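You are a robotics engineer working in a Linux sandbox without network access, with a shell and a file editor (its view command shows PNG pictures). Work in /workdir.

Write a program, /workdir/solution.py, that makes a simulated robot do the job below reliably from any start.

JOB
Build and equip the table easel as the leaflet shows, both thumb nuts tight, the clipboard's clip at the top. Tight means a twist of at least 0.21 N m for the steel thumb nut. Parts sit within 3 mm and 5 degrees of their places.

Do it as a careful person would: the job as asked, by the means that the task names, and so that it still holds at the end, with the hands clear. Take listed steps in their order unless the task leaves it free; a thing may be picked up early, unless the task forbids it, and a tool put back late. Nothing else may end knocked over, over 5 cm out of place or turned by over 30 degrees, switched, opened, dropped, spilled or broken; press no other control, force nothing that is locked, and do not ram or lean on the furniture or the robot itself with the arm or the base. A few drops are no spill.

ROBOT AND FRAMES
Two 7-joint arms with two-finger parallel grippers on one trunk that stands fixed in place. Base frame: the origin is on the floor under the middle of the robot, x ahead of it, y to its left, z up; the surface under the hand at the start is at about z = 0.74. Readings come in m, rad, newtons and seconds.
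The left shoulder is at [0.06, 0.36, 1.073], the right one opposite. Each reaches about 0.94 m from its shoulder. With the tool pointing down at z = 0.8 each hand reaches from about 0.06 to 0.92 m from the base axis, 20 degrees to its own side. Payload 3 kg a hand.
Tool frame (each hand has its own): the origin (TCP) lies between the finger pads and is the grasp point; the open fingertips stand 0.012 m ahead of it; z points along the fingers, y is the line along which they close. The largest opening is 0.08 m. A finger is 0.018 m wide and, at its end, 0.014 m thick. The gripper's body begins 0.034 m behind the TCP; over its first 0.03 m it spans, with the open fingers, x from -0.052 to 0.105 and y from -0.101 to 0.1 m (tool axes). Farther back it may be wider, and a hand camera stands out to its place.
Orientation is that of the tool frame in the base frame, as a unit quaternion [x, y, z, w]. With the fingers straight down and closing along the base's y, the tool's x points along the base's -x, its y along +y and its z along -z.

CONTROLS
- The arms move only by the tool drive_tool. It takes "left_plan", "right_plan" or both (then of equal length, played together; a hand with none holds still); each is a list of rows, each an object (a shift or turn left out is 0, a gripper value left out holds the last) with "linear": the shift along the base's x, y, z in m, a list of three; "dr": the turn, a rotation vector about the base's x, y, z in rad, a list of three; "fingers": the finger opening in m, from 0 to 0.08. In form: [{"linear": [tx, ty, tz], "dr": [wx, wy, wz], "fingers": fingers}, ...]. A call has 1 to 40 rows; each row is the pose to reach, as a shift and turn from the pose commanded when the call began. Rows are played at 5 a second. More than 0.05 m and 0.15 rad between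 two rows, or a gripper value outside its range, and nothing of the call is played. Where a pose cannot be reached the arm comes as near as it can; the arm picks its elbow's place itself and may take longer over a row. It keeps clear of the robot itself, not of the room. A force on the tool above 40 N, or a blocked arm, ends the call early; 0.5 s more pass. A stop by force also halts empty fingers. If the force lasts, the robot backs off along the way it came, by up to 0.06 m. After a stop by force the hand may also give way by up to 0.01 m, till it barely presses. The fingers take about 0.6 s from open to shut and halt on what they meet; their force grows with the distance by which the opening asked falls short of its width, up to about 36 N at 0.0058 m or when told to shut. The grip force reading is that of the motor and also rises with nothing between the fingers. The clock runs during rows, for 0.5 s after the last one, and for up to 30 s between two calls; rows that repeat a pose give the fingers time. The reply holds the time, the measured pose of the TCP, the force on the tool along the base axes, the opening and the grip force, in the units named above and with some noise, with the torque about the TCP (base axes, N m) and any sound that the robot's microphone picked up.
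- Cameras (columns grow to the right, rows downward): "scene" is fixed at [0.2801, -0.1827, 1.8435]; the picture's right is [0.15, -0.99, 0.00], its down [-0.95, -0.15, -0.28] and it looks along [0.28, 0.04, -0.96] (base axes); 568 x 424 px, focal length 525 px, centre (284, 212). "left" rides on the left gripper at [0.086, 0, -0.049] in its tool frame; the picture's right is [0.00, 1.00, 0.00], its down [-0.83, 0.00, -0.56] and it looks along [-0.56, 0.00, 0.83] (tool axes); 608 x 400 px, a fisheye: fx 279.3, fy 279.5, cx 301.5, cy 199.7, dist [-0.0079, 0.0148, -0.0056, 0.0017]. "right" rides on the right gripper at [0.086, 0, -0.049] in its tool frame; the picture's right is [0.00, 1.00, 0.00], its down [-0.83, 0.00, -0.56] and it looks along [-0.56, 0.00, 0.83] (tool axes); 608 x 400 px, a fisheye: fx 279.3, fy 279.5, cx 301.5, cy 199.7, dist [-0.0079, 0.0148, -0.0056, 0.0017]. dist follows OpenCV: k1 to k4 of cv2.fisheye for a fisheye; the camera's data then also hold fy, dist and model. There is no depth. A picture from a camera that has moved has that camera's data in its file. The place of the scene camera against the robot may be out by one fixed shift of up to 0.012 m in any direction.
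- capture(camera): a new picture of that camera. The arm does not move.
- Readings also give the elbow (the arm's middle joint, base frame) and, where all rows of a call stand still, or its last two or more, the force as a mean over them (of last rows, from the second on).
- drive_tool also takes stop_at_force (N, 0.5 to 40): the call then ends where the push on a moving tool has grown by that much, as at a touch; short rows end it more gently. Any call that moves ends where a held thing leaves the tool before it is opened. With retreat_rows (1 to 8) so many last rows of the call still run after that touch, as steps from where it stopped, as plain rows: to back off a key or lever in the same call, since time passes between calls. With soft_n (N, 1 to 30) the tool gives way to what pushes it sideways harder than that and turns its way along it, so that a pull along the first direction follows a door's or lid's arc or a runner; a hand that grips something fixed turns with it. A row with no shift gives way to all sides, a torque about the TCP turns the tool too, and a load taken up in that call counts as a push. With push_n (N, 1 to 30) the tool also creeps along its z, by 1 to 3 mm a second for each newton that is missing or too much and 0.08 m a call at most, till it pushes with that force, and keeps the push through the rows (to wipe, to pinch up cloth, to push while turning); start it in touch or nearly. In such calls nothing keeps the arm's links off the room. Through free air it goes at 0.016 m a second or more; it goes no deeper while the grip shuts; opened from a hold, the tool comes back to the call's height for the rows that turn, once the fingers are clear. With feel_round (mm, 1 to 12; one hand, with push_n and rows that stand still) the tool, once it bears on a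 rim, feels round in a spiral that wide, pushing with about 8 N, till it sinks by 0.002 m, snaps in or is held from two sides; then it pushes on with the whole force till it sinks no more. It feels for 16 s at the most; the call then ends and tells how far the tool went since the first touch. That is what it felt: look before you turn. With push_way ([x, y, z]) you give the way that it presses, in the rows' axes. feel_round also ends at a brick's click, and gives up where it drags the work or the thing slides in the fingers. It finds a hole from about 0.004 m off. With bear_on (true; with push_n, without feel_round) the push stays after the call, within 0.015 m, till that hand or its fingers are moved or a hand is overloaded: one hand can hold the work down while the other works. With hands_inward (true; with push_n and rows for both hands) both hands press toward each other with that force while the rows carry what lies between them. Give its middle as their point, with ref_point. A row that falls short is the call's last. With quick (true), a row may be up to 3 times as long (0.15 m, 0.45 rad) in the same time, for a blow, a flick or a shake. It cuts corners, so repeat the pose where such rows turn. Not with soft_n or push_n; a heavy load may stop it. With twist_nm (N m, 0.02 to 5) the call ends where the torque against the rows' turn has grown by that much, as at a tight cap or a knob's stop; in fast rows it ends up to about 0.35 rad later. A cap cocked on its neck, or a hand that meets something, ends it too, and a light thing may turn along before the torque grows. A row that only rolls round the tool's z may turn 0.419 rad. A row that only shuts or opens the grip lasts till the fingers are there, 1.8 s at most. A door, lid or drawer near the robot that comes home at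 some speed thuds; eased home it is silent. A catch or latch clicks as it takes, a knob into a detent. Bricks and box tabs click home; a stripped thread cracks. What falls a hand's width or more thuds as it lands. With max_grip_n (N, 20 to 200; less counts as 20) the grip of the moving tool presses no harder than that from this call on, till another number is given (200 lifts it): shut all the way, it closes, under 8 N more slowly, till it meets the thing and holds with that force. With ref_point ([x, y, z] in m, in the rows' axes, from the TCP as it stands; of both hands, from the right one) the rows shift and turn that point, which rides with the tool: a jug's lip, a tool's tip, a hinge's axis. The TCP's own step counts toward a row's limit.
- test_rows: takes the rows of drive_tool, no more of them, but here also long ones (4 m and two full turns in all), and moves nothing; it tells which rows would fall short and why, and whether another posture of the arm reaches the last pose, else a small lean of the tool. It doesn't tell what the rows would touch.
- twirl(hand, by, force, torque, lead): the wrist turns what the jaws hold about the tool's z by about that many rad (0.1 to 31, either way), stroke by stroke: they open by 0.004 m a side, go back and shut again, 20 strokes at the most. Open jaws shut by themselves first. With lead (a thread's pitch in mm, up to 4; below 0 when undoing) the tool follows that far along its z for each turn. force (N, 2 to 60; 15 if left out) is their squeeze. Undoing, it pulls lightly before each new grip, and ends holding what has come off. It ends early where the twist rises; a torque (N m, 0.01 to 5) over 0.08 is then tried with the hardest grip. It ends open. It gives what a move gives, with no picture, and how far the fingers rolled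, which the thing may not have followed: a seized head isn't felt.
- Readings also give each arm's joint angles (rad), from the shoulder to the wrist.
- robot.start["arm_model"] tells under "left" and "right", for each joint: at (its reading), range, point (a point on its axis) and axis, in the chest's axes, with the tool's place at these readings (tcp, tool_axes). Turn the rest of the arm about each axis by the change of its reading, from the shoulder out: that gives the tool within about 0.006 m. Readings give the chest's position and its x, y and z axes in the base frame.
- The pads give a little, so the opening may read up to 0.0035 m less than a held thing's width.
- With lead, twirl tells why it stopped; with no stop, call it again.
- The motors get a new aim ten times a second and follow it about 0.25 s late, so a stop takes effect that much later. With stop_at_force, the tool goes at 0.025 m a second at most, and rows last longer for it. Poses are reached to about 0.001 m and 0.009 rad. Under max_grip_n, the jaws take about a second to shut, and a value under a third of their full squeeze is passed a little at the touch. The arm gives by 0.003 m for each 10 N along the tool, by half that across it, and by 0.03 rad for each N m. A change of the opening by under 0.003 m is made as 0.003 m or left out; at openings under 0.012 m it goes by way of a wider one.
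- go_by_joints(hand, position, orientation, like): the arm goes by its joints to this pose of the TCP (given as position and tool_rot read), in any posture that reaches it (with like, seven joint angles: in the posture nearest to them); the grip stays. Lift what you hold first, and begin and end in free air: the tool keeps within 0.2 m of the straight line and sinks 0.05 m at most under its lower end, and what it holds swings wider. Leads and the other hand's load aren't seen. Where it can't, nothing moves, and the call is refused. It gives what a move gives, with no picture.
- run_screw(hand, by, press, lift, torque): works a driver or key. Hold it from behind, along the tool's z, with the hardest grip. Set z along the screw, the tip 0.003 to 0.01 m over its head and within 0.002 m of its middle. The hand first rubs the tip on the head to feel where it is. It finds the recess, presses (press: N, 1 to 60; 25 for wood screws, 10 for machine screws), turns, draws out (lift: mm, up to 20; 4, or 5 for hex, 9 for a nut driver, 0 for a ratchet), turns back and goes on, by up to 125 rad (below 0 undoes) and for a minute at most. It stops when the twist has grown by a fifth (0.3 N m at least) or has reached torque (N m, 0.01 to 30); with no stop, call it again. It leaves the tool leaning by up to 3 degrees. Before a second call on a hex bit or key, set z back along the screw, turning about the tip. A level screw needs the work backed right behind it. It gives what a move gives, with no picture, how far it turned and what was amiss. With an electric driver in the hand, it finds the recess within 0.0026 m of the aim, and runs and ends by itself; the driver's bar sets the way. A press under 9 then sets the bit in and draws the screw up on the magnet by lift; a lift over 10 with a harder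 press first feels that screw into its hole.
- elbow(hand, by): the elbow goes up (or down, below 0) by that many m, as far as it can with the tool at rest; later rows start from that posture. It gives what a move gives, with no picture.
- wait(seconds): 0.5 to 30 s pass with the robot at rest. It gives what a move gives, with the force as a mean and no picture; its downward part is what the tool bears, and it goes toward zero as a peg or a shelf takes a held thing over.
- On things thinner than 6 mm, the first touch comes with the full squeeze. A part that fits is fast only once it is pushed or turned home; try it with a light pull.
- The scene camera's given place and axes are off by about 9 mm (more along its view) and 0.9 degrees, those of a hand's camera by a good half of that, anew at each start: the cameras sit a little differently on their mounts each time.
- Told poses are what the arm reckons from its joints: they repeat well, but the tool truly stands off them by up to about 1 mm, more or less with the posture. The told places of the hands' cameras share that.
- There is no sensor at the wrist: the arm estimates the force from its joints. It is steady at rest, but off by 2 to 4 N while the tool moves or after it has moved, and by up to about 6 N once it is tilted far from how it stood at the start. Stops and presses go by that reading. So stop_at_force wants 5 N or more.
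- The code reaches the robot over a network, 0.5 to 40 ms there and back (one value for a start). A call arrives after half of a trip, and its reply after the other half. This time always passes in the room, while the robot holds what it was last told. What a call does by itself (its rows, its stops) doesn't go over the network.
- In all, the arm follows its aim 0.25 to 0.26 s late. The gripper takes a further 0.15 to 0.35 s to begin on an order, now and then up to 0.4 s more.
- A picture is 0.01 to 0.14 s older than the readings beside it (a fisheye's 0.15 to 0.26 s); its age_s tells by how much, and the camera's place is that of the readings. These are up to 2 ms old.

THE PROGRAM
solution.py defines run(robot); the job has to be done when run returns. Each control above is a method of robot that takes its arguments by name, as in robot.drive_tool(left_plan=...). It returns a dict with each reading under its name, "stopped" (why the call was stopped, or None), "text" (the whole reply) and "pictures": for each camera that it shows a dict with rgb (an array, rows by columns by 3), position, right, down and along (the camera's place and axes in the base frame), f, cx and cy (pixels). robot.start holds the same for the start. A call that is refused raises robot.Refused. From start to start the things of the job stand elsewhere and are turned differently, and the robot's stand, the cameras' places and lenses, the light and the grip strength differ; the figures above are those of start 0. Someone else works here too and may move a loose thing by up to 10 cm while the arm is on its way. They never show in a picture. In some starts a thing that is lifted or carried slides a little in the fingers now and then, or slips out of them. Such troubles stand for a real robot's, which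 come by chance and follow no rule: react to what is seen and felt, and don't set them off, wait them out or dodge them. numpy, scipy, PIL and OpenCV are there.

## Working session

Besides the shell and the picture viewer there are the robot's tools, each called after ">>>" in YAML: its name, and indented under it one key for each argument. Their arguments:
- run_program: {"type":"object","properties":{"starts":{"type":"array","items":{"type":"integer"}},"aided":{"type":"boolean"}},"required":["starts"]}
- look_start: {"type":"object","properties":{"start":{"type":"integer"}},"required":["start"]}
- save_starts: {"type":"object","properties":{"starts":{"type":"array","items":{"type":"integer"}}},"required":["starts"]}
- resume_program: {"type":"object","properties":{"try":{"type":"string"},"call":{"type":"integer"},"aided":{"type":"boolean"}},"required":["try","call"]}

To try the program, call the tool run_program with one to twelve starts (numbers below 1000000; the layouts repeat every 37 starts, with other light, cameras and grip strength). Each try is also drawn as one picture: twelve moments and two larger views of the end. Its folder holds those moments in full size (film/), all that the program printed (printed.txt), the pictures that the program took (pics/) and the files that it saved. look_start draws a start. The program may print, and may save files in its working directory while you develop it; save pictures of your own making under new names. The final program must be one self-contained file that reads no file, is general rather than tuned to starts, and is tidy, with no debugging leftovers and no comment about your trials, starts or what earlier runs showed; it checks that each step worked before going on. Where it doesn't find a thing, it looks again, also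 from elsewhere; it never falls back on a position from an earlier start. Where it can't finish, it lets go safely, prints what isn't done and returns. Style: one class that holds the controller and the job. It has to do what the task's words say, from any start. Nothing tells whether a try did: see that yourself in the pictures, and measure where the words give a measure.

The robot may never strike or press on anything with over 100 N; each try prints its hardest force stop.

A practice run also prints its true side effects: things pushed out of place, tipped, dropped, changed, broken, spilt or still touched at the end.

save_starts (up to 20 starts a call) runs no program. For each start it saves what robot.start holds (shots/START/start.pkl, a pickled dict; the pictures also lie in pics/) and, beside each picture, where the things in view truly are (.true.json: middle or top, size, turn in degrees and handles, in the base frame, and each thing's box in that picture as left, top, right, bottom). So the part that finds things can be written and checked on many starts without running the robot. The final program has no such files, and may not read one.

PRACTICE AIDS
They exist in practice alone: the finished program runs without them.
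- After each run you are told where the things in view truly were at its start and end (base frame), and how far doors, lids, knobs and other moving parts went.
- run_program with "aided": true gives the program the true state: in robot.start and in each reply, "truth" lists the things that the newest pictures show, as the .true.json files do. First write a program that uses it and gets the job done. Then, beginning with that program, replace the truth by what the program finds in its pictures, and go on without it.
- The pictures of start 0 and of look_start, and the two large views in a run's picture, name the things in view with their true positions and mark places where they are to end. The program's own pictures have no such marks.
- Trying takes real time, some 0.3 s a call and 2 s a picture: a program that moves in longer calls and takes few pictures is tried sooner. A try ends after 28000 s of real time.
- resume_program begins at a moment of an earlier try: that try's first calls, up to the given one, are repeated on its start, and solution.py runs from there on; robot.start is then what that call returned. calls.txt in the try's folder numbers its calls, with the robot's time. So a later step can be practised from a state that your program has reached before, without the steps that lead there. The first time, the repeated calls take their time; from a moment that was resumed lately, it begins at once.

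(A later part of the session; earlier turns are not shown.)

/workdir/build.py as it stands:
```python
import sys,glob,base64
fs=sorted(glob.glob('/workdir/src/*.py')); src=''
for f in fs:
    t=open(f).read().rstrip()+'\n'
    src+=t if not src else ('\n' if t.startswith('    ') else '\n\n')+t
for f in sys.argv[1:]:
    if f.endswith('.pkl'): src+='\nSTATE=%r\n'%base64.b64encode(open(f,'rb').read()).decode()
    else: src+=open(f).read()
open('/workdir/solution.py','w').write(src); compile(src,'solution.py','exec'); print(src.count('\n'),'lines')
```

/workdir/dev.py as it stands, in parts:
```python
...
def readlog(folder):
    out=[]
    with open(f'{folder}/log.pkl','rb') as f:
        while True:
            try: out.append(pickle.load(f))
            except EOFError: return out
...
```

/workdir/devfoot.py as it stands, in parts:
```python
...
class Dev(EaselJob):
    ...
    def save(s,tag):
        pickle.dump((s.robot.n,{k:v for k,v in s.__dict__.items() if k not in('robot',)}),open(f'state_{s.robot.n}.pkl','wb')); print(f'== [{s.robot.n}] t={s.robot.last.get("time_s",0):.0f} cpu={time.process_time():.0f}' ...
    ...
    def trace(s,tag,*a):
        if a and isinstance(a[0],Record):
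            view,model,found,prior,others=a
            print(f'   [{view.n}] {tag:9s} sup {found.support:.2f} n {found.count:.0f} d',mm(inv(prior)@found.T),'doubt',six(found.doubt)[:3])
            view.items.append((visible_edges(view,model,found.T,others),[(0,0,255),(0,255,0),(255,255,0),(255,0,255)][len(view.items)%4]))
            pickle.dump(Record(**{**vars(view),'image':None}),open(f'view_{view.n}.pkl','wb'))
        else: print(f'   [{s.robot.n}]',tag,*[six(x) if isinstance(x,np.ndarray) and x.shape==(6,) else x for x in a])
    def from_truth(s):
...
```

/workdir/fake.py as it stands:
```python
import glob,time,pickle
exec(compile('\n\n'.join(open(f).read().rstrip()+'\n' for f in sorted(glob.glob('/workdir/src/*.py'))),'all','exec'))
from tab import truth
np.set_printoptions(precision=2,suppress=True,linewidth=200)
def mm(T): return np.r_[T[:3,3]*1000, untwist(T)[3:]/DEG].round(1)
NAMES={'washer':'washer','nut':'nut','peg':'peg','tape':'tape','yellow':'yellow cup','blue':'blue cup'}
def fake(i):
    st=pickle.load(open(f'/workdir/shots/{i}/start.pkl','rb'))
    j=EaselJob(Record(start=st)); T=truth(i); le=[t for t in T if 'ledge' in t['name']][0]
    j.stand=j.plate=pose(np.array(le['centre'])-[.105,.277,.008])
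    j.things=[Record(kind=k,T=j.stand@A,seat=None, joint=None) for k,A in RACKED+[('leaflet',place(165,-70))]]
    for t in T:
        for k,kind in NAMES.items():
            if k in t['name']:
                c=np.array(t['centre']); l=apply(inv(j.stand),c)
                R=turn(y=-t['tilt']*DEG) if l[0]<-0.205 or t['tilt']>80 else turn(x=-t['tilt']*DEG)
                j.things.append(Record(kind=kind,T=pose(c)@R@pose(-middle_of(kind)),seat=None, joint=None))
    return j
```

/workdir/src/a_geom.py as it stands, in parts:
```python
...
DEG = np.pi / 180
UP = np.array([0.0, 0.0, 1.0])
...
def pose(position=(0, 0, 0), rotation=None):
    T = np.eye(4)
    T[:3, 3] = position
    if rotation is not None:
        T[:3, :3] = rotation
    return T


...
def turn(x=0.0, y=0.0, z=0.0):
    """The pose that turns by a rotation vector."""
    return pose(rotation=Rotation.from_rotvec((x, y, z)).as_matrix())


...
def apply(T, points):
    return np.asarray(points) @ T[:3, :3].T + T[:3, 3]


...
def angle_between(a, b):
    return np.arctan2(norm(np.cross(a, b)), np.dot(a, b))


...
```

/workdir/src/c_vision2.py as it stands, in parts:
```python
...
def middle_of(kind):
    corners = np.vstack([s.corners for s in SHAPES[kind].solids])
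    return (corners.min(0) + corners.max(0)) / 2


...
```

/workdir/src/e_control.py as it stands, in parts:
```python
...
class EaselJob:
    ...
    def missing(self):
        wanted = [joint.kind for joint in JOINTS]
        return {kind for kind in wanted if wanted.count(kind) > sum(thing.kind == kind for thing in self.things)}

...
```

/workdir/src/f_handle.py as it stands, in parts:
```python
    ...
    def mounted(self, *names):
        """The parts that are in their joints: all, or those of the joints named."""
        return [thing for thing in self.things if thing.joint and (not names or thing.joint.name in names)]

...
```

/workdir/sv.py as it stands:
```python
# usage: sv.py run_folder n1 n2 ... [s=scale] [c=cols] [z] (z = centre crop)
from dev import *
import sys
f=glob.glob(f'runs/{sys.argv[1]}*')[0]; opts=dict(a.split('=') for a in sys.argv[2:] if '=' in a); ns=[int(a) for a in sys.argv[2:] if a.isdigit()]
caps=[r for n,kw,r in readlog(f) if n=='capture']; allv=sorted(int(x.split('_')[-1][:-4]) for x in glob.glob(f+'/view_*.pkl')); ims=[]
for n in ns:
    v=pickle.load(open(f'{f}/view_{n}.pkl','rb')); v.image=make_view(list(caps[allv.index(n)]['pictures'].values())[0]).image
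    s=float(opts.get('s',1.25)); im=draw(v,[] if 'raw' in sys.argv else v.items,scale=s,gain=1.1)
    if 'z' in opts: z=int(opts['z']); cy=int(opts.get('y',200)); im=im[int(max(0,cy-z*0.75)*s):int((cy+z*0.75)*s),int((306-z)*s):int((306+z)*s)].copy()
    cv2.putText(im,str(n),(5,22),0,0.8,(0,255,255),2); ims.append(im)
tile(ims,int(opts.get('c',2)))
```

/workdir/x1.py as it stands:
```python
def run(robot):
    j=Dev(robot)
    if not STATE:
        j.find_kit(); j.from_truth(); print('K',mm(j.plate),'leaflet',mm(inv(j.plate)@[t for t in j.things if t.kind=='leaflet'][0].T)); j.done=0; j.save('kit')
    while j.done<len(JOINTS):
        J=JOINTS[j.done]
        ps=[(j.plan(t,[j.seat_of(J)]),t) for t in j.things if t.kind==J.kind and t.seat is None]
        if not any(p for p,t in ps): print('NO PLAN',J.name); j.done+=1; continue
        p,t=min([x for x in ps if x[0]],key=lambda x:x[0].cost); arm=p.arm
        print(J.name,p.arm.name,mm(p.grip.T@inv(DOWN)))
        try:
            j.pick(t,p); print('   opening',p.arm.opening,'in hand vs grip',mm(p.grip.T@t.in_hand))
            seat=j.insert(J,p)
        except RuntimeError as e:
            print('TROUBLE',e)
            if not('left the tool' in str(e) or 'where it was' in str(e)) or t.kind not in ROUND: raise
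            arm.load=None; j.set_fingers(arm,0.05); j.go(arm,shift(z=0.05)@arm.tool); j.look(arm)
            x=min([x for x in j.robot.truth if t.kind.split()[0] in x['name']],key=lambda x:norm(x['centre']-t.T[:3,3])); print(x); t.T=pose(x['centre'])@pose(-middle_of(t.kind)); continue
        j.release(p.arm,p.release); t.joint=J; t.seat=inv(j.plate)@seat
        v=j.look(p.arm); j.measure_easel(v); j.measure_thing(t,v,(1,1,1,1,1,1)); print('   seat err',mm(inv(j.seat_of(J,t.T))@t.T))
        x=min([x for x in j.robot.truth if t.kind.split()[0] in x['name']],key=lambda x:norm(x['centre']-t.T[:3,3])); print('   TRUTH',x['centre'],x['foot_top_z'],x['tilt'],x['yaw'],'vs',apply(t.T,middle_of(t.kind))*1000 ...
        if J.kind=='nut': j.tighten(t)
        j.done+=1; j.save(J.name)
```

```bash
cd /workdir && python - <<'E'
s=open('devfoot.py').read()
s=s.replace("""        else: print(f'   [{s.robot.n}]',tag,""","""        elif tag=='DONE':
            if not hasattr(s,'saved'): s.saved=set()
            if a[0] in s.saved: return
            s.saved.add(a[0]); t=s.mounted(a[0])[0]; s.save(a[0]+' '+s.versus(t))
        elif tag=='found': print(f'   [{s.robot.n}] found',*a,s.versus(Record(kind=a[0],T=s.stand@pose(a[1][:3]/1000)@turn(*a[1][3:]*DEG))))
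        else: print(f'   [{s.robot.n}]',tag,""")
s+='''    def versus(s,t):
        c=apply(t.T,middle_of(t.kind)); xs=[x for x in s.robot.truth or [] if t.kind.split()[0] in x['name']]
        if not xs: return ''
        x=min(xs,key=lambda x:norm(x['centre']-c)); return f"TRUE d={((c-x['centre'])*1000).round(1)} tilt {x['tilt']} vs {angle_between(t.T[:3,2],UP)/DEG:.0f}"
    def find_missing(s):
        m=s.missing(); super().find_missing()
        if m: s.save('found')
    def recover(s):
        print(f'   [{s.robot.n}] recover'); super().recover()
    def slide_plate(s,*a):
        super().slide_plate(*a); s.save('slid')
'''
open('devfoot.py','w').write(s)
open('x1.py','w').write('def run(robot):\n    Dev(robot).run()\n')
E
python build.py devfoot.py x1.py; (OMP_NUM_THREADS=1 OPENBLAS_NUM_THREADS=1 nohup python dry.py 0 2 3 5 6 7 8 9 10 11 12 13 15 16 17 18 19 20 22 23 24 26 27 28 29 30 31 32 33 34 35 36 > v/d1.txt 2>&1 &)
```

```text
1943 lines
```

>>> run_program:
  starts: [1]
  aided: true

```text
start 1: the program ran to its end; ended at 1280 s after 584 calls; force stops 0; side effects: none; picture: runs/022_start1/film.png
truly, at the start (base frame, m): black clamp bar middle [0.695, 0.2, 0.765], turned -90.0 degrees; lipped easel ledge middle [0.88, 0.2, 0.773], turned -90.0 degrees; easel cheek middle [0.69, -0.435, 0.802], turned 180.0 degrees; easel slat middle [0.755, 0.2, 0.764], turned -90.0 degrees; red stop peg middle [0.637, -0.247, 0.763], turned -17.0 degrees; nylon washer middle [0.619, -0.023, 0.751], turned -160.0 degrees; blue water cup middle [0.552, 0.284, 0.769], turned 15.0 degrees; easel cheek middle [0.62, -0.435, 0.802], turned 180.0 degrees; easel slat middle [0.816, 0.2, 0.764], turned -90.0 degrees; red stop peg middle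 [0.729, -0.34, 0.763], turned -101.0 degrees; nylon washer middle [0.728, 0.181, 0.751], turned 136.0 degrees; yellow water cup middle [0.629, 0.211, 0.772], turned -5.0 degrees; green low-tack tape middle [0.615, 0.11, 0.758], turned -90.0 degrees; sketch clipboard middle [0.82, -0.435, 0.771], turned -90.0 degrees; steel thumb nut middle [0.605, -0.085, 0.757], turned -90.0 degrees; steel thumb nut middle [0.555, -0.221, 0.75], turned -60.0 degrees
truly, at the end (base frame, m): black clamp bar middle [0.73, -0.005, 0.787], turned -38.0 degrees; lipped easel ledge middle [0.612, -0.158, 0.809], turned -38.0 degrees; easel cheek middle [0.619, -0.036, 0.802], turned -38.0 degrees; easel slat middle [0.651, -0.109, 0.823], turned -38.0 degrees; red stop peg middle [0.563, -0.034, 0.772], turned 144.0 degrees; nylon washer middle [0.703, 0.016, 0.795], turned -72.0 degrees; blue water cup middle [0.551, 0.284, 0.769], turned 14.0 degrees; easel cheek middle [0.729, -0.122, 0.801], turned -38.0 degrees; easel slat middle [0.662, -0.081, 0.841], turned -67.0 degrees; red stop peg middle [0.595, -0.029, 0.772], turned -52.0 degrees; nylon washer middle [0.758, -0.026, 0.795], turned -81.0 degrees; yellow water cup middle [0.629, 0.211, 0.772], turned -5.0 degrees; green low-tack tape middle [0.615, 0.11, 0.758], turned -90.0 degrees; sketch clipboard middle [0.82, -0.435, 0.771], turned -90.0 degrees; steel thumb nut middle [0.703, 0.016, 0.806], turned -110.0 degrees; steel thumb nut middle [0.758, -0.027, 0.806], turned 5.0 degrees
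. -0.  0.  0. -0.  0.] doubt [1.05 0.54 0.94]
   [553] found peg [-168.64   55.32    8.3   109.35   34.76 -105.46] 0.94 58 TRUE d=[ 0.4 -0.5 -0.3] tilt 90 vs 92
== [553] t=1190 cpu=134 found
   [555] peg       sup 0.78 n 29 d [-0.18 -1.09  0.05  0.18  0.39  0.  ] doubt [0.17 0.32 0.66]
   [560] load      sup 0.97 n 18 d [-0.35  0.08 -0.49  0.36  0.87  0.16] doubt [1.24 0.09 0.66]
   [562] easel     sup 0.61 n 397 d [-0.65 -0.14  0.14  0.09  0.23  0.02] doubt [0.07 0.07 0.08]
   [562] slat      sup 0.19 n 30 d [ 0.02 -0.63  0.01 -0.44  0.    0.44] doubt [0.17 0.23 0.25]
   [562] load      sup 0.83 n 15 d [ 0.25 -0.02 -0.09  0.17 -0.26  0.07] doubt [1.21 0.1  0.67]
   [562] error [ 0.05 -0.06  2.88 -0.47  0.5   0.  ]
   [563] after [ 0.26 -0.52  0.13 -0.2   0.19  0.29] [-1.8 -1.5  2.9]
   [564] easel     sup 0.59 n 280 d [ 0.01  0.06 -0.05 -0.01 -0.14  0.03] doubt [0.08 0.08 0.09]
   [564] slat      sup 0.17 n 20 d [ 0.46  0.39  0.1  -0.22  0.03 -0.17] doubt [0.18 0.22 0.22]
   [564] load      sup 0.82 n 10 d [ 0.03 -0.04 -0.03 -0.   -1.13 -0.  ] doubt [1.23 0.1  0.75]
   [564] seated [-0.03 -1.29  0.08 -1.15  0.47  0.  ]
   [567] easel     sup 0.58 n 437 d [-0.14  0.24 -0.13 -0.08 -0.06  0.  ] doubt [0.06 0.08 0.1 ]
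   [567] peg       sup 0.26 n 7 d [ 0.94  0.56 -0.48 -0.52  0.07 -0.  ] doubt [0.37 0.52 0.94]
   [567] sits [ 0. -0.  0.  0.  0.  0.]
   [569] easel     sup 0.64 n 689 d [-1.02 -0.17  0.26  0.13  0.14 -0.01] doubt [0.05 0.1  0.09]
   [569] peg       sup 0.28 n 18 d [ 3.38  1.97  1.3   0.99 -5.14  0.01] doubt [0.86 0.55 0.64]
   [569] sits [ 0. -0.  0.  0.  0. -0.]
trouble: the left peg doesn't sit well
   [569] recover
   [574] closer peg sup 1.00 n 31 d [-0. -0.  0.  0. -0. -0.] doubt [1.77 2.26 0.15]
   [574] closer peg sup 0.93 n 75 d [ 0.  0.  0. -0.  0. -0.] doubt [0.59 0.57 0.13]
   [576] found peg [-220.35   30.95    7.84  -42.94   83.3    42.23] 0.93 75 TRUE d=[ 0.2 -0.4 -0.5] tilt 90 vs 91
== [576] t=1239 cpu=146 found
trouble: the left peg is out of reach wherever the plate stands
   [576] recover
trouble: the left peg is out of reach wherever the plate stands
   [577] recover
trouble: the left peg is out of reach wherever the plate stands
   [578] recover
trouble: the left peg is out of reach wherever the plate stands
   [579] recover
trouble: the left peg is out of reach wherever the plate stands
giving up: a step failed too often
   [580] recover
   [582] recover
not done: left peg, right peg, clipboard, tape, yellow cup, blue cup
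```

```bash
cd /workdir && cat > pr.sh <<'E'
#!/bin/bash
# pr.sh RUN [from] [to] [all]
f=$(ls -d runs/$1* | head -1)/printed.txt
awk -v a=${2:-0} -v b=${3:-99999} '{ if (match($0,/\[[0-9]+\]/)) n=substr($0,RSTART+1,RLENGTH-2)+0; if (n>=a && n<=b) print }' $f | if [ -z "$4" ]; then grep -v '^   \[[0-9]*\] [a-z ]* sup \(0\.[789]\|1\.\)' | grep -v '\] \(error\|after\|turned\|seated\|sits\) '; else cat; fi | sed 's/; the commanded pose.*//; s/doubt.*//; s/  */ /g' | cut -c1-170
E
chmod +x pr.sh; ./pr.sh 022 0 530; cat v/d1.txt | cut -c1-330
```

```text
 [31] found washer [-47.01 258.02 -15.42 0.02 -0.04 -0.02] 0.98 99 TRUE d=[ 0.4 0.3 -0. ] tilt 0 vs 0
 [31] found washer [-156.34 54.49 -15.4 0.06 -0.03 -0.02] 0.96 154 TRUE d=[0.1 0.8 0. ] tilt 0 vs 0
 [31] found tape [-159.67 186.83 -15.69 0. 0.02 -0.02] 0.96 170 TRUE d=[ 0.7 0.1 -0.3] tilt 0 vs 0
 [31] found peg [-138.57 -169.23 -15.99 0.04 -0.22 -0.02] 0.94 107 TRUE d=[-0.1 1.1 -1.1] tilt 0 vs 0
 [31] found peg [ -45.91 -263.48 -15.11 -0.09 0.19 -0.02] 0.92 68 TRUE d=[ 0.7 -0.1 -0.2] tilt 0 vs 0
 [35] found nut [-170.19 -8.29 -15.21 0.02 -0.11 -0.02] 0.93 120 TRUE d=[ 0.2 -0. -0.3] tilt 0 vs 0
 [39] found nut [-217.97 -144.5 -22.06 20.17 -3.84 -159.53] 0.87 110 TRUE d=[ 0.5 -0.2 -0.4] tilt 14 vs 14
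 [44] found blue cup [-215.34 361.46 -17.46 29.35 0.34 -177.59] 0.9 216 TRUE d=[ 0.6 0.6 -0.8] tilt 19 vs 19
 [48] found yellow cup [-146.31 287.92 -15.6 0.07 -0.01 -0.02] 0.95 228 TRUE d=[ 0. 0.2 -0.7] tilt 0 vs 0
== [48] t=120 cpu=29 found
== [65] t=156 cpu=35 left cheek TRUE d=[-0. 0.3 -0.9] tilt 0 vs 0
 [77] drive_tool stopped: stopped in row 2 (right hand): it sank and bears again, or is held from two sides
 [77] felt [-0.65 -0.07 -0.79 0.35 -0.32 -0.23] t tool went since the first touch: [-0.0006, -0.0007, -0.0082]
chest position: [-0.0001, 0.0002, 1.073]
chest axes: [[1.0, 0.0, 0.0], [0.0, 1.0, -0.0001], [0.0, 0.0001, 1.0]]
stopped in row 2 (right hand): it sank and bears again, or is held from two sides
== [81] t=186 cpu=40 right cheek TRUE d=[-0.6 0.3 -1. ] tilt 0 vs 0
 [81] way 23 [-110000. -10000. 0. 0. 0. 3008.03]
 [81] shelve washer right [-98010. 21260. 690. 6.3 -4.01 -1.15] [ 0. 0. 13200. 0. 0. 7734.93]
 [95] shelve nut right [-192390. 130610. -16000. 0. 0. -0.] [ 0. 0. 18800. 0. 0. 6875.49]
 [115] plate [ 90. 470. 970. 3.44 -1.72 -2.86] 0.0241 [ 0.1 -0.6 1.3] [0.12 0.05 0.28]
 [117] plate [-22530. -15490. 1180. 4.58 -4.01 568.95] 0.0245 [ 0. -0.2 1. ] [ 0.19 -0.4 -0.79]
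 [119] plate [-59700. -22100. 1280. 6.3 -0. 1569.33] 0.0245 [-1.2 0.2 0.5] [ 0.11 -0.1 -0.7 ]
 [121] plate [-91930. -13140. 970. 3.44 -8.59 2484.34] 0.0245 [ 1.7 -2.4 0.1] [ 0.14 0.05 -0.57]
 [123] plate [-109160. -8860. 1020. 4.01 -1.15 2983.96] 0.0245 [ 0. -2.8 0.2] [ 0.07 -0.44 -0.79]
== [126] t=258 cpu=46 slid
== [143] t=294 cpu=51 clamp bar TRUE d=[ 1.3 0.4 -1.5] tilt 0 vs 0
 [145] washer sup 0.20 n 10 d [1.75 1.05 0.32 0.04 0.1 0. ] 
trouble: the washer isn't where it was
 [145] recover
 [152] found washer [-182.82 -68.64 -0.23 -0.02 -0.04 -0.02] 1.0 96 TRUE d=[ 0.6 -0.4 -0.8] tilt 0 vs 0
== [152] t=310 cpu=53 found
== [168] t=337 cpu=56 left washer TRUE d=[ 0.5 -0.1 -0.6] tilt 0 vs 0
 [168] drag washer left [-0. 0.02 0. ] [ 0. 0. 17300. 0. 0. 0.]
trouble: the hand met something at the washer
 [182] recover
 [189] found washer [-47.56 273.8 -15.63 0.01 -0.12 -0.02] 0.98 84 TRUE d=[-0.2 0.1 -0.2] tilt 0 vs 0
== [189] t=376 cpu=60 found
== [205] t=412 cpu=68 right washer TRUE d=[ 0.5 1. -0.2] tilt 0 vs 0
 [221] stroke left 23 [ 0. 0. 19500. 0. 0. -859.44]
 [291] drive_tool stopped: stopped in row 6 (left hand): the torque grew by the amount asked
 [296] drive_tool stopped: stopped in row 2 (left hand): the torque grew by the amount asked
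 [301] drive_tool stopped: stopped in row 3 (left hand): the torque grew by the amount asked
== [305] t=645 cpu=75 left nut TRUE d=[ 0.2 0.9 -1. ] tilt 0 vs 0
 [320] drive_tool stopped: stopped in row 2 (left hand): it sank and bears again, or is held from two sides
 [320] felt [-1.4 -0.44 0.57 0.3 -0.28 0.55] ]
the left tool went since the first touch: [-0.0016, 0.0013, -0.0056]
chest position: [-0.0001, 0.0001, 1.073]
chest axes: [[1.0, 0.0, 0.0], [0.0, 1.0, 0.0], [0.0, 0.0, 1.0]]
stopped in row 2 (left hand): it sank and bears again, or is held from two sides
 [324] stroke right 23 [ 0. 0. 19500. 0. 0. 7305.21]
 [386] drive_tool stopped: stopped in row 16 (right hand): the torque grew by the amount asked
 [396] drive_tool stopped: stopped in row 13 (right hand): the torque grew by the amount asked
 [401] drive_tool stopped: stopped in row 3 (right hand): the torque grew by the amount asked
 [406] drive_tool stopped: stopped in row 3 (right hand): the torque grew by the amount asked
 [411] drive_tool stopped: stopped in row 4 (right hand): the torque grew by the amount asked
== [415] t=915 cpu=86 right nut TRUE d=[-0.4 0.5 0.1] tilt 0 vs 0
== [433] t=953 cpu=92 middle slat TRUE d=[ 1.3 0.5 -1. ] tilt 20 vs 20
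== [447] t=979 cpu=97 top slat TRUE d=[ 0.5 0.4 -1. ] tilt 20 vs 20
 [447] drag ledge left [-0.05 -0. 0. ] [12000. 42000. 24900. -143.81 -1369.94 -677.24]
 [455] ledge sup 0.29 n 40 d [-1.64 -1.96 1.11 -1.2 0.27 0.2 ] 
trouble: the ledge isn't where it was
 [455] recover
 [462] found ledge [ 64.68 276.32 -6.9 0.07 0.27 6.35] 0.87 326 TRUE d=[ 1.1 0.7 -2. ] tilt 0 vs 0
== [462] t=1012 cpu=104 found
== [476] t=1041 cpu=109 ledge TRUE d=[ 0.7 0.9 -1.2] tilt 20 vs 19
 [496] slat sup 0.36 n 12 d [ 0.34 -0.13 0.11 0.43 -0.01 0.07] 
 [499] peg sup 0.58 n 15 d [-0.83 0.7 -1.35 -0.14 -0.74 0. ] 
 [501] easel sup 0.68 n 446 d [-0.08 0.57 -0.45 0.02 -0.14 -0.02] 
 [501] peg sup 0.50 n 28 d [ 0.59 -1.58 0. -6.31 -6.04 0.06] 
trouble: the left peg doesn't sit well
 [501] recover
 [508] found peg [-167.96 87.58 83.84 43.48 32.38 -109.9 ] 0.86 66 TRUE d=[-0.3 0.6 0.5] tilt 45 vs 46
== [508] t=1098 cpu=118 found
 [519] easel sup 0.61 n 515 d [ 0.76 -0.3 0.35 -0.02 0.01 0.18] 
 [519] slat sup 0.15 n 26 d [-0.33 1.2 -0.04 -0.21 0. 0.51] 
 [521] easel sup 0.60 n 466 d [-0.05 -0.39 -0.4 0.02 -0.13 -0.04] 
 [521] slat sup 0.07 n 12 d [-0.63 0.3 -0.04 0.3 0. -0.52] 
 [524] easel sup 0.64 n 635 d [ 0.33 0.36 0.12 0.03 0.15 -0.01] 
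 [524] peg sup 0.24 n 7 d [ 0.01 -1.47 0.05 0.55 -0.06 0. ] 
 [526] easel sup 0.62 n 511 d [-0.29 -0.25 0.23 -0.13 -0.17 -0.08] 
 [526] peg sup 0.17 n 10 d [ 0.27 -1.56 0.38 2.12 1.77 0.03] 
trouble: the left peg doesn't sit well
 [526] recover
0 [ 625. -127.]
The easel is built and equipped.
   t=897 cpu=109 drag washer l [ -0. -20.]
2 [775. -77.]
The easel is built and equipped.
   t=1076 cpu=106 PLATE [-95.  -20.   47.5]; shelve washer r [-97  21   0]; shelve nut r [-120  179  -16]; shelve nut l [-132  227  -16]; drag ledge l [-50.   0.]; PLATE [-95. -15.  55.]; PLATE [-40. -10.   0.]; PLATE [0. 0. 0.]
3 [775.  23.]
The easel is built and equipped.
   t=1072 cpu=106 PLATE [-95.    0.   47.5]; shelve nut r [-94 -12   0]; shelve nut r [-192  -97  -16]; drag washer l [ 0. 20.]; drag ledge l [-50.   0.]; PLATE [-90. -10.  55.]; PLATE [-35.  -55.   -2.5]; PLATE [0. 0. 0.]; shelve yellow cup l [-181  118  -16]
5 [675. -27.]
The easel is built and equipped.
   t=934 cpu=111 PLATE [-20.    5.    7.5]; PLATE [0. 0. 0.]
6 [775.  23.]
trouble: the right washer is out of reach wherever the plate stands
trouble: the right washer is out of reach wherever the plate stands
trouble: the right washer is out of reach wherever the plate stands
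trouble: the right washer is out of reach wherever the plate stands
giving up: a step failed too often
not done: right washer, left nut, right nut, middle slat, top slat, ledge, left peg, right peg, clipboard, tape, yellow cup, blue cup
   t=234 cpu=84 PLATE [-100.    5.   45.]; shelve peg r [-199  -92  -16]; shelve washer l [-97   9   0]; shelve nut l [-94 -36   0]; shelve nut l [-58  24   0]
7 [775. -77.]
The easel is built and equipped.
   t=1129 cpu=111 PLATE [-115.   -5.   50.]; shelve peg r [   5 -236  -16]; shelve washer l [-159  356  -16]; shelve washer l [-195  140  -16]; shelve nut l [-94  12   0]; shelve nut l [-192  239  -16]; drag ledge l [-50.   0.]; PLATE [-100.   -10.    57.5]; PLATE [-40. -10.   0.]; PLATE [0. 0. 0.]; shelve blue cup l [-181  214 
8 [725. -77.]
The easel is built and equipped.
   t=1009 cpu=113 PLATE [-35. -55.   0.]; shelve bar l [-194  310  -16]; drag washer l [-20.   0.]; PLATE [0. 0. 0.]; shelve blue cup l [-181  262  -16]
9 [675. -77.]
trouble: the left hand has no free way
trouble: the left hand has no free way
trouble: the left hand has no free way
trouble: the left hand has no free way
giving up: a step failed too often
not done: right nut, middle slat, top slat, ledge, left peg, right peg, clipboard, tape, yellow cup, blue cup
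   t=412 cpu=63 PLATE [-75.  -20.   37.5]
10 [ 625. -127.]
The easel is built and equipped.
   t=923 cpu=114 drag washer l [-14. -14.]; shelve washer l [-87 176 -16]
11 [725.  23.]
The easel is built and equipped.
   t=999 cpu=105 PLATE [-75. -20.  35.]; shelve nut r [-94 -12   0]; shelve nut r [-34   0   0]; drag washer l [ -0. -20.]; PLATE [-30. -15.   0.]; PLATE [0. 0. 0.]
12 [675. -77.]
The easel is built and equipped.
   t=960 cpu=129 drag washer l [ 0. 35.]; shelve washer l [-87 176 -16]; shelve blue cup l [-181  298  -16]
13 [675. -77.]
The easel is built and equipped.
   t=915 cpu=122 shelve blue cup l [-181  298  -16]
15 [ 725. -177.]
trouble: the left hand has no free way
trouble: the left hand has no free way
trouble: the left hand has no free way
trouble: the left hand has no free way
giving up: a step failed too often
trouble: there is no place for the nut
trouble: the left hand has no free way
not done: right nut, middle slat, top slat, ledge, left peg, right peg, clipboard, tape, yellow cup, blue cup
   t=477 cpu=151 PLATE [-30.  -5.   0.]; PLATE [-95.   30.   77.5]; shelve peg r [-139 -236  -16]
16 [725. -77.]
```

```bash
cd /workdir && cat > tr.py <<'E'
# tr.py RUN name [from to]: truth changes of things
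from dev import *
import sys
f=glob.glob(f'runs/{sys.argv[1]}*')[0]; a,b=(int(x) for x in (sys.argv[3:5] or (0,9999))); seen=[]
off=min([int(x.split('_')[-1][:-4]) for x in glob.glob(f+'/view_*.pkl')])-[i for i,(n,kw,r) in enumerate(readlog(f)) if n=='capture'][0]
for i,(n,kw,r) in enumerate(readlog(f)):
    if n in('capture','start'):
        for t in r.get('truth') or []:
            if sys.argv[2] in t['name']:
                key=np.r_[np.array(t['centre'])*1000,t['tilt']]
                if all(norm(key-k)>2.5 for k in seen[-12:]):
                    seen.append(key)
                    if a<=i+off<=b: print(i+off,t['name'],t['centre'],t['yaw'],t['tilt'])
E
python tr.py 022 slat 430 530; ./pr.sh 022 476 501 all; python sv.py 022 476 478 483 494 s=1.05
```

```text
430 easel slat [0.652, -0.108, 0.823] -38.0 20
440 easel slat [0.816, 0.2, 0.782] -90.0 0
442 easel slat [0.686, -0.063, 0.859] -38.0 20
444 easel slat [0.69, -0.059, 0.846] -38.0 20
496 easel slat [0.68, -0.063, 0.868] -46.0 27
499 easel slat [0.683, -0.066, 0.847] -45.0 25
517 easel slat [0.678, -0.067, 0.848] -49.0 21
519 easel slat [0.679, -0.069, 0.841] -49.0 20
521 easel slat [0.666, -0.074, 0.867] -60.0 30
524 easel slat [0.669, -0.077, 0.843] -60.0 12
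 [476] easel sup 0.82 n 525 d [-0.27 0.04 -0.11 0.18 0.05 0.11] 
 [476] ledge sup 0.84 n 158 d [-0.22 0.31 -0.04 -0.2 0.93 -0.14] 
 [476] sits [-0.22 0.31 -0.04 -0.2 0.93 -0.14]
== [476] t=1041 cpu=109 ledge TRUE d=[ 0.7 0.9 -1.2] tilt 20 vs 19
 [479] peg sup 0.87 n 32 d [-0.3 0.08 0.18 0.49 0.05 -0. ] 
 [484] load sup 0.95 n 18 d [ 0.18 -0.04 -0.05 -0.04 0.85 -0.01] 
 [486] easel sup 0.78 n 488 d [-0.79 0.05 0.19 -0.09 0.11 -0.31] 
 [486] slat sup 0.89 n 42 d [ 0.27 -0.72 -0.03 -0.35 -0.01 -0.02] 
 [486] load sup 0.89 n 17 d [ 0.01 0.05 0.09 0.01 -0.17 0. ] 
 [486] error [ 0.14 0.26 4.4 -0.11 -0.22 -0. ]
 [488] easel sup 0.73 n 435 d [-0.02 -0.17 -0.25 0. 0.02 0.01] 
 [488] slat sup 0.79 n 35 d [ 0.02 -0.45 -0.07 -0.36 -0.02 -0.12] 
 [488] load sup 0.89 n 17 d [-0.11 -0.01 -0.01 0.04 0.43 0.01] 
 [488] error [-0.79 0.31 0.72 0.24 0.01 -0. ]
 [490] easel sup 0.75 n 444 d [ 0.2 0.08 -0.12 -0.04 -0.03 0.04] 
 [490] slat sup 0.85 n 36 d [-0.01 -0.22 -0.02 -0.08 -0.03 -0.05] 
 [490] load sup 0.89 n 17 d [-0.01 0.05 0.03 -0.05 -0.18 -0.01] 
 [490] error [ 0.65 0.32 -0.42 0.12 -0.09 0. ]
 [492] easel sup 0.75 n 450 d [-0.3 -0.1 0.33 -0.12 0.03 -0.06] 
 [492] slat sup 0.87 n 38 d [-0.03 -0.03 0.01 -0.03 0.01 -0.01] 
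 [492] load sup 0.89 n 17 d [-1.53 -0. 0.88 0.06 1.89 0.01] 
 [492] error [-0.18 -0.09 -1.13 1.72 1.41 -0.02]
 [494] after [ 0.12 0.36 8.2 -0.13 -0.09 0.35] [-2.2 -1.4 0.7]
 [495] after [ 0.17 1.33 -0.59 0.1 -0.26 -0.07] [-3.3 1.1 2.8]
 [496] easel sup 0.70 n 352 d [ 0.31 0.1 -0.34 0.22 -0.12 0.03] 
 [496] slat sup 0.36 n 12 d [ 0.34 -0.13 0.11 0.43 -0.01 0.07] 
 [496] load sup 0.83 n 10 d [ 0.05 0.03 -0.03 0. -0.83 -0. ] 
 [496] seated [ 0.2 1.16 -0.64 -0.86 -0.62 -0. ]
 [499] easel sup 0.77 n 640 d [ 0.05 0.08 0.25 -0.09 0.11 0.07] 
 [499] peg sup 0.58 n 15 d [-0.83 0.7 -1.35 -0.14 -0.74 0. ] 
 [499] sits [-0. 0. -0. 0. -0. 0.]
 [501] easel sup 0.68 n 446 d [-0.08 0.57 -0.45 0.02 -0.14 -0.02] 
 [501] peg sup 0.50 n 28 d [ 0.59 -1.58 0. -6.31 -6.04 0.06] 
 [501] sits [-0. -0. -0. -0. -0. -0.]
trouble: the left peg doesn't sit well
 [501] recoverTraceback (most recent call last):
  File "/workdir/sv.py", line 7, in <module>
    v=pickle.load(open(f'{f}/view_{n}.pkl','rb')); v.image=make_view(list(caps[allv.index(n)]['pictures'].values())[0]).image
                  ~~~~^^^^^^^^^^^^^^^^^^^^^^^^^^
FileNotFoundError: [Errno 2] No such file or directory: 'runs/022_start1/view_478.pkl'
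```

```bash
cd /workdir && ls && wc -l src/*.py && cat v/d1.txt | cut -c1-220 | tail -80
```

```text
ba.py
base.py
build.py
cam.py
corr0.pkl
corr1.pkl
dev.py
devfoot.py
dry.py
fake.py
hv.py
m_clip.py
m_fing.py
m_hold.py
m_plate.py
m_things.py
metro.py
metro2.py
o4.txt
orth.py
pics
pr.sh
runs
shots
solution.py
src
src_bak1
start0
sv.py
t.py
t2.py
t3.py
t4.py
t5.py
t6.py
t7.py
t8.py
tab.py
tab2.py
tr.py
v
vt.py
x1.py
x2.py
x3.py
x_survey.py
  211 src/a_geom.py
  109 src/b_parts.py
  244 src/c_vision.py
  110 src/c_vision2.py
  129 src/d_arm.py
   71 src/d_grips.py
   37 src/d_stances.py
  310 src/e_control.py
  311 src/f_handle.py
  213 src/g_arrange.py
  110 src/h_job.py
 1855 total
0 [ 625. -127.]
The easel is built and equipped.
   t=897 cpu=109 drag washer l [ -0. -20.]
2 [775. -77.]
The easel is built and equipped.
   t=1076 cpu=106 PLATE [-95.  -20.   47.5]; shelve washer r [-97  21   0]; shelve nut r [-120  179  -16]; shelve nut l [-132  227  -16]; drag ledge l [-50.   0.]; PLATE [-95. -15.  55.]; PLATE [-40. -10.   0.]; PLATE [0
3 [775.  23.]
The easel is built and equipped.
   t=1072 cpu=106 PLATE [-95.    0.   47.5]; shelve nut r [-94 -12   0]; shelve nut r [-192  -97  -16]; drag washer l [ 0. 20.]; drag ledge l [-50.   0.]; PLATE [-90. -10.  55.]; PLATE [-35.  -55.   -2.5]; PLATE [0. 0. 0
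5 [675. -27.]
The easel is built and equipped.
   t=934 cpu=111 PLATE [-20.    5.    7.5]; PLATE [0. 0. 0.]
6 [775.  23.]
trouble: the right washer is out of reach wherever the plate stands
trouble: the right washer is out of reach wherever the plate stands
trouble: the right washer is out of reach wherever the plate stands
trouble: the right washer is out of reach wherever the plate stands
giving up: a step failed too often
not done: right washer, left nut, right nut, middle slat, top slat, ledge, left peg, right peg, clipboard, tape, yellow cup, blue cup
   t=234 cpu=84 PLATE [-100.    5.   45.]; shelve peg r [-199  -92  -16]; shelve washer l [-97   9   0]; shelve nut l [-94 -36   0]; shelve nut l [-58  24   0]
7 [775. -77.]
The easel is built and equipped.
   t=1129 cpu=111 PLATE [-115.   -5.   50.]; shelve peg r [   5 -236  -16]; shelve washer l [-159  356  -16]; shelve washer l [-195  140  -16]; shelve nut l [-94  12   0]; shelve nut l [-192  239  -16]; drag ledge l [-50
8 [725. -77.]
The easel is built and equipped.
   t=1009 cpu=113 PLATE [-35. -55.   0.]; shelve bar l [-194  310  -16]; drag washer l [-20.   0.]; PLATE [0. 0. 0.]; shelve blue cup l [-181  262  -16]
9 [675. -77.]
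trouble: the left hand has no free way
trouble: the left hand has no free way
trouble: the left hand has no free way
trouble: the left hand has no free way
giving up: a step failed too often
not done: right nut, middle slat, top slat, ledge, left peg, right peg, clipboard, tape, yellow cup, blue cup
   t=412 cpu=63 PLATE [-75.  -20.   37.5]
10 [ 625. -127.]
The easel is built and equipped.
   t=923 cpu=114 drag washer l [-14. -14.]; shelve washer l [-87 176 -16]
11 [725.  23.]
The easel is built and equipped.
   t=999 cpu=105 PLATE [-75. -20.  35.]; shelve nut r [-94 -12   0]; shelve nut r [-34   0   0]; drag washer l [ -0. -20.]; PLATE [-30. -15.   0.]; PLATE [0. 0. 0.]
12 [675. -77.]
The easel is built and equipped.
   t=960 cpu=129 drag washer l [ 0. 35.]; shelve washer l [-87 176 -16]; shelve blue cup l [-181  298  -16]
13 [675. -77.]
The easel is built and equipped.
   t=915 cpu=122 shelve blue cup l [-181  298  -16]
15 [ 725. -177.]
trouble: the left hand has no free way
trouble: the left hand has no free way
trouble: the left hand has no free way
trouble: the left hand has no free way
giving up: a step failed too often
trouble: there is no place for the nut
trouble: the left hand has no free way
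not done: right nut, middle slat, top slat, ledge, left peg, right peg, clipboard, tape, yellow cup, blue cup
   t=477 cpu=151 PLATE [-30.  -5.   0.]; PLATE [-95.   30.   77.5]; shelve peg r [-139 -236  -16]
16 [725. -77.]
```

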